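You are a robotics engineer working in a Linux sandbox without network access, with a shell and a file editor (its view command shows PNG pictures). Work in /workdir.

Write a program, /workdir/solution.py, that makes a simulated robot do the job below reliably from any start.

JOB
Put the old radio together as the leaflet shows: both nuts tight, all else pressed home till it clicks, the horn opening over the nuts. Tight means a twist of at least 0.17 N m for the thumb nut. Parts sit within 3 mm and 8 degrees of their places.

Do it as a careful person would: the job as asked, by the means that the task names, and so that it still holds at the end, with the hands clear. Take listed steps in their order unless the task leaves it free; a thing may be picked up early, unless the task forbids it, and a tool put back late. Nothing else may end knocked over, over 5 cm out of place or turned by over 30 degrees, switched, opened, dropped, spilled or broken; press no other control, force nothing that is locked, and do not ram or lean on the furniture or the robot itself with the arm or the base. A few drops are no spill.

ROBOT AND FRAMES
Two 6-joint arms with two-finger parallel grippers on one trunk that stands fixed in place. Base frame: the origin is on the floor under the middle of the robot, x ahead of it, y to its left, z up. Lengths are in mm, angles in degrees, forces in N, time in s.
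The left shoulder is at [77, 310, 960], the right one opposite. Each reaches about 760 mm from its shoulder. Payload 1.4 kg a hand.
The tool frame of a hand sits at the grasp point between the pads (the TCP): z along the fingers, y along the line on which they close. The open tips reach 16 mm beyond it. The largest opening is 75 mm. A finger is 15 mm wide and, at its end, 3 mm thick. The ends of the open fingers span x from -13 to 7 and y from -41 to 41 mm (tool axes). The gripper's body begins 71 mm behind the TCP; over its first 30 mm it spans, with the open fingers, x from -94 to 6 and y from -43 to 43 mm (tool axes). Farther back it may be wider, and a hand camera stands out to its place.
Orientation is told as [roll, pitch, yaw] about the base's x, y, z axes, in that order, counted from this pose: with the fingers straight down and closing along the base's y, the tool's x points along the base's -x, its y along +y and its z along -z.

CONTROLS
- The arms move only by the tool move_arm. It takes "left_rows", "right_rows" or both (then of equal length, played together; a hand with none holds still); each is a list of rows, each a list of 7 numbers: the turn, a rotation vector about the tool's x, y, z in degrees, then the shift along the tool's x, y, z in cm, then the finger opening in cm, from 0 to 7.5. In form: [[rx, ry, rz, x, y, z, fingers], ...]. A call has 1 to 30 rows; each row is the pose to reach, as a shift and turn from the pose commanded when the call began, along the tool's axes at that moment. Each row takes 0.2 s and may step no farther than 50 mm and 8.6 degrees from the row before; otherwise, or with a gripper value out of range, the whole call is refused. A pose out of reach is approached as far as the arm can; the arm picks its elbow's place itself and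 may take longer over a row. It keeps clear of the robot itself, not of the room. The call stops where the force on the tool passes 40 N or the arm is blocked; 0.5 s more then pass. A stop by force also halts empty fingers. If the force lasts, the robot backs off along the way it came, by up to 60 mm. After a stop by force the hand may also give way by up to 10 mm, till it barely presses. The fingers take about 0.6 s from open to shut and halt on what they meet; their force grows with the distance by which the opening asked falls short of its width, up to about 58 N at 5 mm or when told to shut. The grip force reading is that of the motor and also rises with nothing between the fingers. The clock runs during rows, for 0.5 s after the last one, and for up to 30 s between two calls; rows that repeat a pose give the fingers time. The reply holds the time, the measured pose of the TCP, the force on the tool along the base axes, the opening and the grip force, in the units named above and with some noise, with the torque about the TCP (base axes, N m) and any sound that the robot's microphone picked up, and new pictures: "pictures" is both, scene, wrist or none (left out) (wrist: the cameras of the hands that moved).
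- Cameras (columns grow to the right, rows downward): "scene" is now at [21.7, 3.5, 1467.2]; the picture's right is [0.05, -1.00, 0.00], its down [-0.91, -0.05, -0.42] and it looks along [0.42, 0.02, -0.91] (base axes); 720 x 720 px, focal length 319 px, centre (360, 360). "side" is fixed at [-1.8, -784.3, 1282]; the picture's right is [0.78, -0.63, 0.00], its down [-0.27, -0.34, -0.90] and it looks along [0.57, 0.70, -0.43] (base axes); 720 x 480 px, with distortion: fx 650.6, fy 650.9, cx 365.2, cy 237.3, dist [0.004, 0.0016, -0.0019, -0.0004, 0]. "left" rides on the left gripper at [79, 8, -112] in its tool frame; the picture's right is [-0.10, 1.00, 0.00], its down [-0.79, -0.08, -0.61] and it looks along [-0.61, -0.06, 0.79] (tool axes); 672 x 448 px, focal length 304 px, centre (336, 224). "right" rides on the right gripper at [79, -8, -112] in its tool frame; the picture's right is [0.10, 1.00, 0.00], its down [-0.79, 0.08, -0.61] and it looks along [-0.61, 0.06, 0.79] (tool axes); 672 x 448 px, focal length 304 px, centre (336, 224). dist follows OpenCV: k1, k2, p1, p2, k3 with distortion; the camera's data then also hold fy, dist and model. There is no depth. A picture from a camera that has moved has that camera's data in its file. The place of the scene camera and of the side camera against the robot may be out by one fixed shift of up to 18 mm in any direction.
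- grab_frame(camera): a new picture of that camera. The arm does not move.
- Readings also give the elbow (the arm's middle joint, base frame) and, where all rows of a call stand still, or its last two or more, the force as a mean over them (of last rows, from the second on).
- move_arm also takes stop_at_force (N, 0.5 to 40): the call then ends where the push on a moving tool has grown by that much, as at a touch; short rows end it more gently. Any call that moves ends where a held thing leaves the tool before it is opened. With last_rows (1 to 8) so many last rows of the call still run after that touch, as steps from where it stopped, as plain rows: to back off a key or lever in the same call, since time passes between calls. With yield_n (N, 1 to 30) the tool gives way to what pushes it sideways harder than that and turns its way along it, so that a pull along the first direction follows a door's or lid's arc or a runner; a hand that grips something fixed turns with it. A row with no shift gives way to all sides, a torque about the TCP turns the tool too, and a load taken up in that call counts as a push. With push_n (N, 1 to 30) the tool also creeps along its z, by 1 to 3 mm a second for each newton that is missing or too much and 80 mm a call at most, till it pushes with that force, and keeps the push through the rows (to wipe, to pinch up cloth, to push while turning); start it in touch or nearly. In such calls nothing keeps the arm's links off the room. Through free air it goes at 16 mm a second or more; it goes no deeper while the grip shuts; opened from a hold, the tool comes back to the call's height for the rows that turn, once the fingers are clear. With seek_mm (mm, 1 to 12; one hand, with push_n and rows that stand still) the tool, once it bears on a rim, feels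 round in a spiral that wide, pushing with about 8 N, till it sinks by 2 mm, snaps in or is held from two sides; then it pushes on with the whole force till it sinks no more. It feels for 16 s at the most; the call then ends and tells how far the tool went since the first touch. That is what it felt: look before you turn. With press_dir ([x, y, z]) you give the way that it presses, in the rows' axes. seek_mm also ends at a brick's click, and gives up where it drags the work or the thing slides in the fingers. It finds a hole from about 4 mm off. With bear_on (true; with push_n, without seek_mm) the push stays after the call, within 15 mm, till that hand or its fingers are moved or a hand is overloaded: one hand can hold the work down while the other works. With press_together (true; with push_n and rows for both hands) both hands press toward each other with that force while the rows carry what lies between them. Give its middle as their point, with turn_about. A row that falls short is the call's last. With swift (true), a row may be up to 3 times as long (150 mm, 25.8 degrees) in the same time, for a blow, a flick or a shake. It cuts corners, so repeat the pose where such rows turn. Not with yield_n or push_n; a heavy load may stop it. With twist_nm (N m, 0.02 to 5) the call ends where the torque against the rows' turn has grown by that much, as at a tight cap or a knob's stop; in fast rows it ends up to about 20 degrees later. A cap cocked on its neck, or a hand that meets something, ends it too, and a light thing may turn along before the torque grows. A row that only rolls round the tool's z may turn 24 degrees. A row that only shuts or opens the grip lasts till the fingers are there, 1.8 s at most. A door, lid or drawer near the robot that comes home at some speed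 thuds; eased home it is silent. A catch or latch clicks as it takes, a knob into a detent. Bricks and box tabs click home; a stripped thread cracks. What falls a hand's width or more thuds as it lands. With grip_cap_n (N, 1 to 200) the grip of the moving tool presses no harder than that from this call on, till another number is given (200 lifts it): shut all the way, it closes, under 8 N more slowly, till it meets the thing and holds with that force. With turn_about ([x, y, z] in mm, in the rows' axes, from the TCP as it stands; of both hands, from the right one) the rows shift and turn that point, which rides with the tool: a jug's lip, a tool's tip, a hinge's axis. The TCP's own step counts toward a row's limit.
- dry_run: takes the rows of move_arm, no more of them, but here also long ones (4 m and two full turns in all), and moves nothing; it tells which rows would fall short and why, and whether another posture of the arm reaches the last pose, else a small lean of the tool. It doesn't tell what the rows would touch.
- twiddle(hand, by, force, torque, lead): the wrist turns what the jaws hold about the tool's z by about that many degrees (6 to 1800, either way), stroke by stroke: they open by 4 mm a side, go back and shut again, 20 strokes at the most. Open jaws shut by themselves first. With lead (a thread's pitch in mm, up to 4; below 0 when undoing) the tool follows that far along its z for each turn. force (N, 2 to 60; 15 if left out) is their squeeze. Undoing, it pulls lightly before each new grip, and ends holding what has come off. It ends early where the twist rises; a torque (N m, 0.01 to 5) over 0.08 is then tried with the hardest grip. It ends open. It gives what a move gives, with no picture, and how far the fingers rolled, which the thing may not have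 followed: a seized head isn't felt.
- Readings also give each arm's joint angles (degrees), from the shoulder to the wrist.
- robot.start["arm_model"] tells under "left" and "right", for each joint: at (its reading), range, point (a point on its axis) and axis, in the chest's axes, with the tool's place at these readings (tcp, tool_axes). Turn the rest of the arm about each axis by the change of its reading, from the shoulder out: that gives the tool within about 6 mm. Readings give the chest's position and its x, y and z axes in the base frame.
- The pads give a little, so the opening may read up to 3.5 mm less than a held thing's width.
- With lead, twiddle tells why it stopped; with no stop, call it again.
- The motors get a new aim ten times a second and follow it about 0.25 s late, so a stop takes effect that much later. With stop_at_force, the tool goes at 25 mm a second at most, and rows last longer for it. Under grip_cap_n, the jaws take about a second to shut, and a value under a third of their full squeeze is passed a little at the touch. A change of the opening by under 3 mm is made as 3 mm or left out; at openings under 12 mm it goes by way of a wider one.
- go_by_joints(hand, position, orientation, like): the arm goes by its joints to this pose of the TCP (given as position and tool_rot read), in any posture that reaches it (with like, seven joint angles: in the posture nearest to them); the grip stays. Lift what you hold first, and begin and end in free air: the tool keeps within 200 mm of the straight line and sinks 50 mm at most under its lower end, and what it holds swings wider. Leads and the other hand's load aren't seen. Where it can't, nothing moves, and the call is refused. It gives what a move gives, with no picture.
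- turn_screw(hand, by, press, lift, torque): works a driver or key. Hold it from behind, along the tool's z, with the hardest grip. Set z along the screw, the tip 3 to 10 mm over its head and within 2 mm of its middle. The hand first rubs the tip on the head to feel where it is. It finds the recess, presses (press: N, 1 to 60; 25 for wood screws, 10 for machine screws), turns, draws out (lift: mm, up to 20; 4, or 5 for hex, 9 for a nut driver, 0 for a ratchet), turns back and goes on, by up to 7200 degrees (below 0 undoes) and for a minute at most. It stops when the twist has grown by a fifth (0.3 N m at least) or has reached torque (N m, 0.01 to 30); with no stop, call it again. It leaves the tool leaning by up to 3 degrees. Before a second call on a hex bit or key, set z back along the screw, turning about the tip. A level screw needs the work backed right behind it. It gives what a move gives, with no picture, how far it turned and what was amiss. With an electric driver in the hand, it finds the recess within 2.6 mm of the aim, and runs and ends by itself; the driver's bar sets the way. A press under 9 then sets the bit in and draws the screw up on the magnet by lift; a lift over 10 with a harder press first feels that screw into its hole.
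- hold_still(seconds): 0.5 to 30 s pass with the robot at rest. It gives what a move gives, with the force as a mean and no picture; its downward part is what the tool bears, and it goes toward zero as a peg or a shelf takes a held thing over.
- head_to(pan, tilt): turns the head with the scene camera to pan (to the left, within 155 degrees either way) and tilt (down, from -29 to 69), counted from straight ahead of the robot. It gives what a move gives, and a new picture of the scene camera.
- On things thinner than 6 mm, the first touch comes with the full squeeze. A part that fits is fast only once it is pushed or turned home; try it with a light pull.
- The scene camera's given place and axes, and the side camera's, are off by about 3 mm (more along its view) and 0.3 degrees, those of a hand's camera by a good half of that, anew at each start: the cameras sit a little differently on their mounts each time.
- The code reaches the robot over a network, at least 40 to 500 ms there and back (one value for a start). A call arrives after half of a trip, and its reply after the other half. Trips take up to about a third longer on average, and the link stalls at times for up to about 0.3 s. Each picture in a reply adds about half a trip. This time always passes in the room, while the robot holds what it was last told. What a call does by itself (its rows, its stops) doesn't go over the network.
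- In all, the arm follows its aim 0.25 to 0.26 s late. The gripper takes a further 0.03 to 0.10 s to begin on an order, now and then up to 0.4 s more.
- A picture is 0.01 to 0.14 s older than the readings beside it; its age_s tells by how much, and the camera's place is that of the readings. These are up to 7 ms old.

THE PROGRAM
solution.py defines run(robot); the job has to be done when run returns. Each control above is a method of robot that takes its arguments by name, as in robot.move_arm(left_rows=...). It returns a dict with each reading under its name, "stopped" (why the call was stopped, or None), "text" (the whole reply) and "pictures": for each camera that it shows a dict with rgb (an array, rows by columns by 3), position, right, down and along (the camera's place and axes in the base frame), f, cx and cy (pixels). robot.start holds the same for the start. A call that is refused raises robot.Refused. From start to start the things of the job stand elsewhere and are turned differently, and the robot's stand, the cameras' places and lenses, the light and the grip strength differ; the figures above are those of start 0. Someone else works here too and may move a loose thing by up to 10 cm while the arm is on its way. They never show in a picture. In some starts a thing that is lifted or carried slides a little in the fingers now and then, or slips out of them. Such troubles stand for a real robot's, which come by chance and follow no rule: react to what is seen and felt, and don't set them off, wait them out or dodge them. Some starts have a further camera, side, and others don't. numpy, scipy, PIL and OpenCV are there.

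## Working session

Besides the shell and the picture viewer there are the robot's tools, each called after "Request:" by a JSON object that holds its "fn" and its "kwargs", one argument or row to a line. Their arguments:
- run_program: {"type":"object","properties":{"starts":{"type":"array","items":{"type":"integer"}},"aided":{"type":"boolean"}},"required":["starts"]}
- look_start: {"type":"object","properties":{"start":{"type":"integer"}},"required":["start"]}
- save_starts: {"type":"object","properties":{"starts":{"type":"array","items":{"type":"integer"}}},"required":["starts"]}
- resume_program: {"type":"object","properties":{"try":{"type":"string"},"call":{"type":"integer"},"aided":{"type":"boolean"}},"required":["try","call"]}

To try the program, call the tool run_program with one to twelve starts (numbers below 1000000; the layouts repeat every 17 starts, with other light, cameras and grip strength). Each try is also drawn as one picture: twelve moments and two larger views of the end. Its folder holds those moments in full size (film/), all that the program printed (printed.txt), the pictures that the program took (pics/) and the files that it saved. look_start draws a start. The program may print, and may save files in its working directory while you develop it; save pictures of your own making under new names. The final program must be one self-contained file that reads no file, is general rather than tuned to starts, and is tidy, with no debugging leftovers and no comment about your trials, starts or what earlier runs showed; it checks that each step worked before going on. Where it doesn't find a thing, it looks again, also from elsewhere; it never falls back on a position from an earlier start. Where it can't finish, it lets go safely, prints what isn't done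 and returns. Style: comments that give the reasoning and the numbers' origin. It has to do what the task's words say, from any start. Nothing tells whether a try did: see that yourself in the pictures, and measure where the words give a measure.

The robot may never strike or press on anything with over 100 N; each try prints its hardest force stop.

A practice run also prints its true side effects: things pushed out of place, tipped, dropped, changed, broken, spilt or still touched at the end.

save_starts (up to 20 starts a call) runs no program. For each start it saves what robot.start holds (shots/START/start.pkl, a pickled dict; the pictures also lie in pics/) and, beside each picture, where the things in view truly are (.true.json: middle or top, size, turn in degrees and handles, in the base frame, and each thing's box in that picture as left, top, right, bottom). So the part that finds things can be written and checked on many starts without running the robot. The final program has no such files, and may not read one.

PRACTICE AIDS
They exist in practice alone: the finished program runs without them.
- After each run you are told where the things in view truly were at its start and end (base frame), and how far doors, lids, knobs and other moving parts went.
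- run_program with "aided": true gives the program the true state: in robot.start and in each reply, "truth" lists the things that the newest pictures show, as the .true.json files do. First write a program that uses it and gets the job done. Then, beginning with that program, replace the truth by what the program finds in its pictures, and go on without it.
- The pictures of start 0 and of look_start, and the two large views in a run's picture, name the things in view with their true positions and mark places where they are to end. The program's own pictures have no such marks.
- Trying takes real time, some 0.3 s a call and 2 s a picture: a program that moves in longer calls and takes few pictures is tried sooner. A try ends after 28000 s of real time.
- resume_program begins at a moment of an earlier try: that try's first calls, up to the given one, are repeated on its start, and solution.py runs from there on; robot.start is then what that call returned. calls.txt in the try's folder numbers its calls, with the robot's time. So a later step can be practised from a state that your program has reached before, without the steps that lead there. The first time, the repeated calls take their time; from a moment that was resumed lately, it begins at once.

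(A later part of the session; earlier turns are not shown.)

View /workdir/v/a.png

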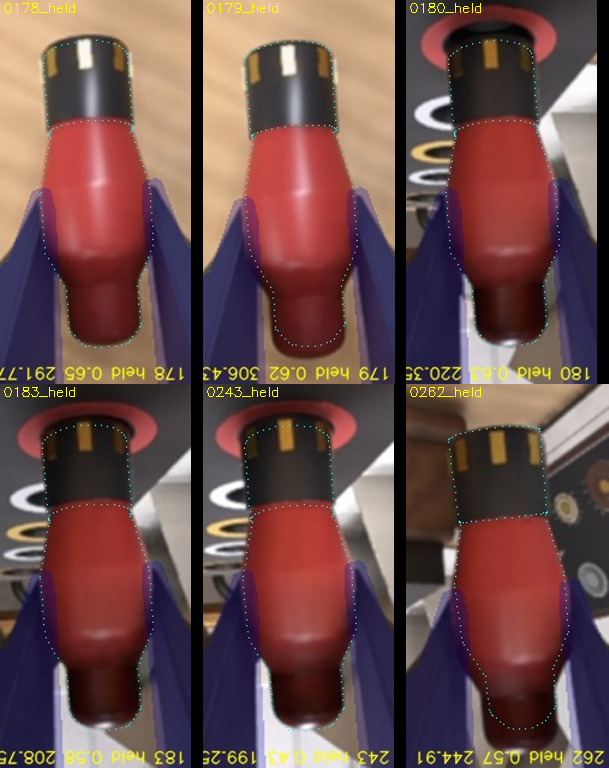

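```bash
cd /workdir; cat src/c_vision.py; cat dev/looks.py
```

```text
# ---------------------------------------------------------------------------------------------
# Seeing. A shape is first matched by its colours, then fitted by its edges.
# ---------------------------------------------------------------------------------------------

# log(red / green), log(green / blue) and log(brightness), each less the table's, so that a
# camera's cast and the light drop out. Mean and spread of the pixels of each material.
PALETTE = [
    (WOOD, 0.8, (0.00, 0.00, -0.02), (0.02, 0.03, 0.10)),
    (WOOD, 0.2, (0.02, 0.01, -0.40), (0.03, 0.04, 0.22)),
    (BRASS, 0.5, (0.01, 0.30, -0.28), (0.05, 0.14, 0.22)),
    (BRASS, 0.2, (0.16, 0.62, -0.78), (0.07, 0.17, 0.18)),
    (BRASS, 0.3, (-0.07, 0.18, 0.08), (0.05, 0.14, 0.20)),
    (BLACK, 0.5, (0.00, 0.00, -1.15), (0.08, 0.15, 0.38)),
    (BLACK, 0.5, (-0.14, -0.25, -0.90), (0.05, 0.08, 0.32)),
    (CHROME, 0.6, (-0.17, -0.27, -0.36), (0.04, 0.06, 0.38)),
    (CHROME, 0.4, (-0.04, -0.07, -0.55), (0.05, 0.08, 0.24)),
    (RED, 1.0, (0.55, -0.19, -0.40), (0.16, 0.08, 0.25)),
    (GREEN, 1.0, (-0.54, -0.01, -0.55), (0.13, 0.07, 0.30)),
    (BLUE, 1.0, (-0.41, -0.65, -0.45), (0.10, 0.11, 0.30)),
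    (BROWN, 0.5, (0.10, -0.08, -0.58), (0.05, 0.07, 0.18)),
    (BROWN, 0.5, (0.13, 0.16, -1.00), (0.07, 0.12, 0.30)),
    (CREAM, 0.65, (-0.13, -0.14, 0.13), (0.04, 0.05, 0.20)),
    (CREAM, 0.35, (-0.05, -0.03, -0.40), (0.03, 0.04, 0.20)),
    (WHITE, 1.0, (-0.20, -0.31, 0.30), (0.03, 0.05, 0.14)),
    (PANEL, 1.0, (-0.15, -0.29, -0.82), (0.04, 0.06, 0.34)),
    (PINE, 1.0, (-0.02, -0.01, 0.09), (0.02, 0.03, 0.06)),
]
# Glossy things partly take on the look of what they mirror: material, look, share.
GLOSS = [(BROWN, CHROME, 0.12), (BROWN, CREAM, 0.12), (BLACK, CHROME, 0.15), (RED, BROWN, 0.15),
         (CHROME, WHITE, 0.1)]


class View:
    """A picture, the pose of its camera (x right, y down, z ahead) and which pixels count."""

    def __init__(self, picture, T=None):
        if T is None:
            axes = np.array([picture[k] for k in ("right", "down", "along")]).T
            T = rigid(pose(axes, picture["position"]))
        self.T, self.f = T, picture["f"]
        self.centre = np.array([picture["cx"], picture["cy"]]) - 0.5
        self.rgb = cv2.GaussianBlur(picture["rgb"].astype(np.float32), (0, 0), 0.6)
        self.free = np.pad(np.ones(np.array(self.rgb.shape[:2]) - 2, np.uint8), 1)
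        self.wood = self.tone = self.evidence = None
        # How sharply the picture changes along x and along y, and the product of both, against
        # the sharpest change nearby. A change of hue counts double, as shading hardly alters it.
        grey = self.rgb.mean(2, keepdims=True)
        hues = np.dstack([grey, 1.15 * (self.rgb - grey)])
        along_y, along_x = np.gradient(hues, axis=(0, 1)) / (cv2.blur(grey, (7, 7))[..., None] + 20)
        ridges = np.stack([(along_x ** 2).sum(2), (along_y ** 2).sum(2), (along_x * along_y).sum(2)])
        self.ridges = ridges / (cv2.dilate(ridges[0] + ridges[1], np.ones((5, 5))) + 0.035 ** 2)

    @property
    def eye(self):
        return self.T[:3, 3]

    def project(self, points):
        p = carry(inv(self.T), points)
        return p[..., :2] / np.maximum(p[..., 2:], 20) * self.f + self.centre, p[..., 2]

    def ray(self, pixels):
        flat = (np.asarray(pixels) - self.centre) / self.f
        return unit(np.concatenate([flat, np.ones(flat.shape[:-1] + (1,))], -1) @ self.T[:3, :3].T)

    def on_level(self, pixels, z):
        ray = self.ray(pixels)
        return self.eye + ray * (z - self.eye[2]) / np.minimum(ray[..., 2:], -1e-3)

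    def at(self, image, pixels):
        """The image's values at these pixels, zero outside of it."""
        u, v = np.round(pixels).astype(int).T
        inside = (u >= 0) & (v >= 0) & (u < image.shape[1]) & (v < image.shape[0])
        return (image[v * inside, u * inside].T * inside).T

    def hide_hull(self, points, margin):
        pixels, depth = self.project(points)
        if depth.max() > 20:
            hull = cv2.convexHull(np.round(np.clip(pixels, -5000, 5000)).astype(np.int32))
            cv2.fillConvexPoly(self.free, hull, 0)
            cv2.polylines(self.free, [hull], True, 0, 2 * margin + 1)

    def hide_balls(self, centres, radii):
        for pixel, depth, radius in zip(*self.project(centres), radii):
            if depth > 20:
                cv2.circle(self.free, tuple(map(int, pixel)), int(radius * self.f / depth) + 2, 0, -1)

    def covered(self, shape, points, margin, before=np.inf):
        """The pixels that a thing's points cover, up to the depth `before`, with a margin in mm."""
        pixels, depth = self.project(points)
        some = (depth > 20) & (depth < before) & (self.at(self.free + 1, pixels) > 0)
        covered = np.zeros_like(self.free)
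        if some.any():
            covered[tuple(np.round(pixels[some]).astype(int).T[::-1])] = 1
            scale = self.f / max(np.median(depth[some]), 60)
            size = 2 * int(round((margin + 0.5 * shape.fine) * scale)) + 1
            covered = cv2.dilate(covered, np.ones((size, size)))
        return covered > 0

    def hide(self, shape, points, margin, before=np.inf):
        self.free[self.covered(shape, points, margin, before)] = 0

    def hide_sunk(self, shape, T, level, margin):
        """Hides what of a thing lies below a level, as in its socket."""
        facing = ((carry(inv(T), self.eye) - shape.points) * shape.normals).sum(1) > 0
        points = carry(T, shape.points[facing])
        self.hide(shape, points[points[:, 2] < level], margin)

    def read_colours(self, table_points, wood=None, usual=True):
        """Weighs for each pixel and material how much better it fits than the picture's mix.

        Only the `usual` pixels are asked for that mix and for the table's colour. That colour is
        read at `table_points`; where too few of them show, `wood` stands for it.
        """
        r, g, b = np.log(self.rgb + 8).transpose(2, 0, 1)
        tone = np.dstack([r - g, g - b, np.log(self.rgb.mean(2) + 8)])
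        (pixels, depth), usual = self.project(table_points), self.free * usual > 0
        seen = self.at(tone, pixels[(depth > 20) & self.at(usual, pixels)])
        if len(seen) >= 60 or wood is None:
            # Shadows and most things are darker than the table.
            wood = np.median(seen[seen[:, 2] >= np.percentile(seen[:, 2], 35)], 0)
        self.wood, self.tone = wood, tone - wood
        fits = np.zeros((PINE + 1,) + self.free.shape, np.float32)
        for colour, share, mean, spread in PALETTE:
            off = (((self.tone - np.float32(mean)) / np.float32(spread)) ** 2).sum(2)
            # Student's t with five degrees of freedom forgives glints and mixed pixels.
            fits[colour] += (1 + off / 5) ** -4 * float(share / np.prod(spread))
        for colour, look, share in GLOSS:
            fits[colour] += share * fits[look]
        fits += 0.05
        some = fits[:, ::4, ::4][:, usual[::4, ::4]]
        mix = np.maximum((some / some.sum(0)).sum(1) / (some.shape[1] + 1), 0.04)
        self.evidence = np.log(0.15 + 0.85 * fits / np.tensordot(mix / mix.sum(), fits, 1))

    def cover(self, shape, T, step):
        """The pixels, `step` apart, that the shape covers, the material at each and its point."""
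        rays = unit(shape.points - carry(inv(T), self.eye))
        facing = (rays * shape.normals).sum(1)
        front, points = np.flatnonzero(facing < 0), carry(T, shape.points)
        pixels, depth = self.project(points[front])
        order = np.argsort(depth)
        cells = np.round(pixels[order] / step).astype(int)
        first = np.unique(cells @ [1, 100000], return_index=True)[1]
        # Where chrome mirrors what lies below it, its colour tells nothing.
        mirrored = (rays - 2 * facing[:, None] * shape.normals) @ T[2, :3]
        first = first[((shape.colours != CHROME) | (mirrored > -0.04))[front[order[first]]]]
        return cells[first] * step, shape.colours[front[order[first]]], points[front[order[first]]]

    def match(self, shape, poses, reach, grain=None):
        """The best of the poses, each also slid in the picture by up to `reach` mm.

        Gives the pose, the slide in pixels, the sum of the evidence and the agreeing share.
        """
        middle = carry(poses[0], shape.middle)
        scale = self.f / max(self.project(middle)[1], 60)
        step = int(max(1, round(scale * (grain or shape.radius / 20))))
        n = int(np.ceil(reach * scale / step))
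        covers = [self.cover(shape, T, step) for T in poses]
        pixels = np.vstack([c[0] for c in covers])
        size = np.array(self.free.shape[::-1])
        low = np.clip(pixels.min(0), -n * step, size) - n * step
        high = np.clip(pixels.max(0), 0, size + n * step) + n * step
        u, v = [np.arange(a, max(b, a + 2 * n * step) + 1, step) for a, b in zip(low, high)]
        inside = np.outer((v >= 0) & (v < size[1]), (u >= 0) & (u < size[0]))
        rows, columns = np.ix_(np.clip(v, 0, size[1] - 1), np.clip(u, 0, size[0] - 1))
        evidence = self.evidence[:, rows, columns] * (self.free[rows, columns] * inside)
        windows = sliding_window_view(evidence, (2 * n + 1, 2 * n + 1), (1, 2))
        # Of equally good slides the shortest is wanted.
        slides = np.stack(np.meshgrid(*[np.arange(-n, n + 1)] * 2), -1)
        toll = 0.02 * np.linalg.norm(slides, axis=2)
        best = (poses[0], np.zeros(2), -np.inf, 0.0)
        for T, (pixels, colours, _) in zip(poses, covers):
            cells = (pixels - low) // step - n
            some = ((cells >= 0) & (cells < windows.shape[2:0:-1])).all(1)
            each = windows[colours[some], cells[some, 1], cells[some, 0]]
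            sums = each.sum(0) - toll
            k = np.unravel_index(sums.argmax(), sums.shape)
            if sums[k] * step ** 2 > best[2]:
                each = each[:, k[0], k[1]]
                share = (each > 0).sum() / max((each != 0).sum(), 0.4 * len(pixels))
                best = (T, slides[k] * step, sums[k] * step ** 2, share)
        return best

    def slid(self, shape, T, slide, how):
        """The pose moved by `slide` pixels: on its "level", "across" the view, or "swung"."""
        middle = carry(T, shape.middle)
        pixel = self.project(middle)[0]
        if how == "level":
            return shift(self.on_level(pixel + slide, middle[2]) - self.on_level(pixel, middle[2])) @ T
        swung = swing(self.ray(pixel), self.ray(pixel + slide), self.eye)
        return swung @ T if how == "swung" else shift(carry(swung, middle) - middle) @ T

    def weigh(self, shape, T, moves):
        """How well colours and edges bear out the shape after each of these small moves from T."""
        scale = self.f / max(self.project(carry(T, shape.middle))[1], 60)
        step = max(1, scale * shape.radius / 16, 1.5 * scale * shape.fine)
        _, colours, inside = self.cover(shape, T, step)
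        outline, normals = shape.edges(carry(inv(T), self.eye))
        nx, ny = unit((normals @ T[:3, :3].T @ self.T[:3, :3])[:, :2]).T

        def spots(points):
            p = (inv(self.T) @ moves)[:, :3] @ np.r_[points.T, np.ones((1, len(points)))]
            u, v = (p[:, :2] / np.maximum(p[:, 2:], 20) * self.f).transpose(1, 0, 2)
            u, v = [np.clip(a + c + 0.5, 0, size - 1).astype(int)
                    for a, c, size in zip((u, v), self.centre, self.free.shape[::-1])]
            return v, u, self.free[v, u]

        v, u, free = spots(inside)
        colour = (self.evidence[colours, v, u] * free).sum(1) * (step / scale) ** 2
        v, u, free = spots(carry(T, outline))
        xx, yy, xy = self.ridges[:, v, u]
        across = xx * nx ** 2 + yy * ny ** 2 + 2 * xy * nx * ny
        edge = (np.maximum(3 * across - 2 * (xx + yy), 0) * free).sum(1) * 2 * shape.fine
        # 25 square mm of colour or 3 mm of edge count as one piece of evidence.
        return colour / 25 + edge / 3

    def hunt(self, shape, T, frame, spread, others=()):
        """The pose near T that this view and any others bear out best, and its score; `spread`
        as in fit().

        Moves are drawn at random, each lot round the best tenth of the last.
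        """
        random, spread = np.random.default_rng(0), np.array(spread, float)
        sixes, now = random.normal(0, 1.3, (900, 6)), pose()
        for lot in range(7):
            moves = frame @ shift(sixes[:, 3:] * spread[3:]) @ turn(sixes[:, :3] * spread[:3]) @ inv(frame)
            scores = sum(view.weigh(shape, now @ T, moves @ inv(now)) for view in (self, *others))
            scores -= 0.5 * (sixes ** 2).sum(1)
            order = np.argsort(-scores)
            best, now = sixes[order[:30]], moves[order[0]]
            mixes = random.normal(0, 1.25 / np.sqrt(30), (270, 30))
            sixes = np.vstack([best, best[:8].mean(0) + mixes @ (best - best.mean(0))])
        return now @ T, scores.max()

    def fit(self, shape, T, frame, spread, widths, known=0):
        """Moves the pose till the shape's edges lie on the picture's.

        spread: how unsure the pose is about (degrees) and along (mm) the axes of `frame`.
        known:  the weight matrix of another picture that the pose has been fitted to already.
        widths: how far off, in pixels, an edge is sought in each round.
        Gives the pose, the share of the visible edge that was found, and the weight matrix that
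        the picture lends to these six moves.
        """
        total, prior = np.zeros(6), np.diag(1 / np.array(spread, float) ** 2) + known
        for width in widths:
            points, normals = shape.edges(carry(inv(T), self.eye))
            points, normals = carry(T, points), normals @ T[:3, :3].T
            pixels, depth = self.project(points)
            seen = (depth > 40) & (self.at(self.free, pixels) > 0)
            if seen.sum() < 12:
                return T, 0.0, np.zeros((6, 6))
            points, normals, pixels, depth = points[seen], normals[seen], pixels[seen], depth[seen]
            across = (normals @ self.T[:3, :3])[:, :2]
            steps = np.arange(-3 * width - 0.5, 3 * width + 0.6, 0.5)
            # Nearer than the fingertips, the shape's own errors outgrow a pixel.
            coarse = np.maximum(140 / depth, 1)
            probes = pixels[:, None] + steps[:, None] * (unit(across) * coarse[:, None])[:, None]
            rgb = cv2.remap(self.rgb, probes.astype(np.float32), None, cv2.INTER_LINEAR,
                            borderMode=cv2.BORDER_REPLICATE)
            change = rgb[:, 2:] - rgb[:, :-2]
            grey = change.mean(2, keepdims=True)
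            # A change of hue counts double, as shading and glints hardly alter it.
            sharp = grey[..., 0] ** 2 + 4 * ((change - grey) ** 2).mean(2)
            sharp /= (rgb.mean((1, 2))[:, None] + 20) ** 2
            pull = (sharp / (sharp.max(1, keepdims=True) + 0.03 ** 2)) ** 2
            pull *= np.exp(-0.5 * (steps[1:-1] / width) ** 2)
            off, found = (pull @ steps[1:-1]) / (pull.sum(1) + 1e-9), pull.max(1)
            slopes = normals * (self.f / depth / np.linalg.norm(across, axis=1))[:, None]
            slopes = slopes @ frame[:3, :3]
            slopes = np.c_[np.radians(np.cross(carry(inv(frame), points), slopes)), slopes]
            # Errors along an edge go together, so all points count as 40 at most, each good to
            # 0.3 px in the picture and to 0.2 mm in the shape.
            weights = found * min(1, 40 / (found.sum() + 1e-9)) / (0.3 ** 2 + (0.2 * self.f / depth) ** 2)
            weight = slopes.T @ (slopes * weights[:, None])
            move = np.linalg.solve(weight + prior, slopes.T @ (weights * off * coarse) - prior @ total)
            total += move
            T = rigid(frame @ shift(move[3:]) @ turn(move[:3]) @ inv(frame) @ T)
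        # A few points of edge fit anywhere.
        return T, np.sum((found > 0.4) & (np.abs(off) < 0.7)) / max(len(off), 30), weight
"""saved hand looks -> bench, arm, view"""
exec(open('/workdir/dev/lib.py').read())
class _R: start={h+k:v for h in('left','right') for k,v in(('_tool_rot',[0,0,0]),('_position',[300,0,1000]))}
def load_look(path,look=True):
    S=pickle.load(open(path,'rb'));b=Bench();vars(b).update(S['bench'])
    for t,(T,place) in zip(b.things,S['things']): t.T,t.place=T,place
    a=Arm(_R,S['hand']);s=S['arms'][0];vars(a).update(s,held=None if s['held'] is None else b.things[s['held']]);a.reply=S['reply']
    p=dict(S['picture'],rgb=cv2.imdecode(S['picture']['rgb'],1)[:,:,::-1].copy());a.picture=lambda:p
    return b,a,(b.look(a) if look else View(p,a.camera(a.q))),S['truth']
```

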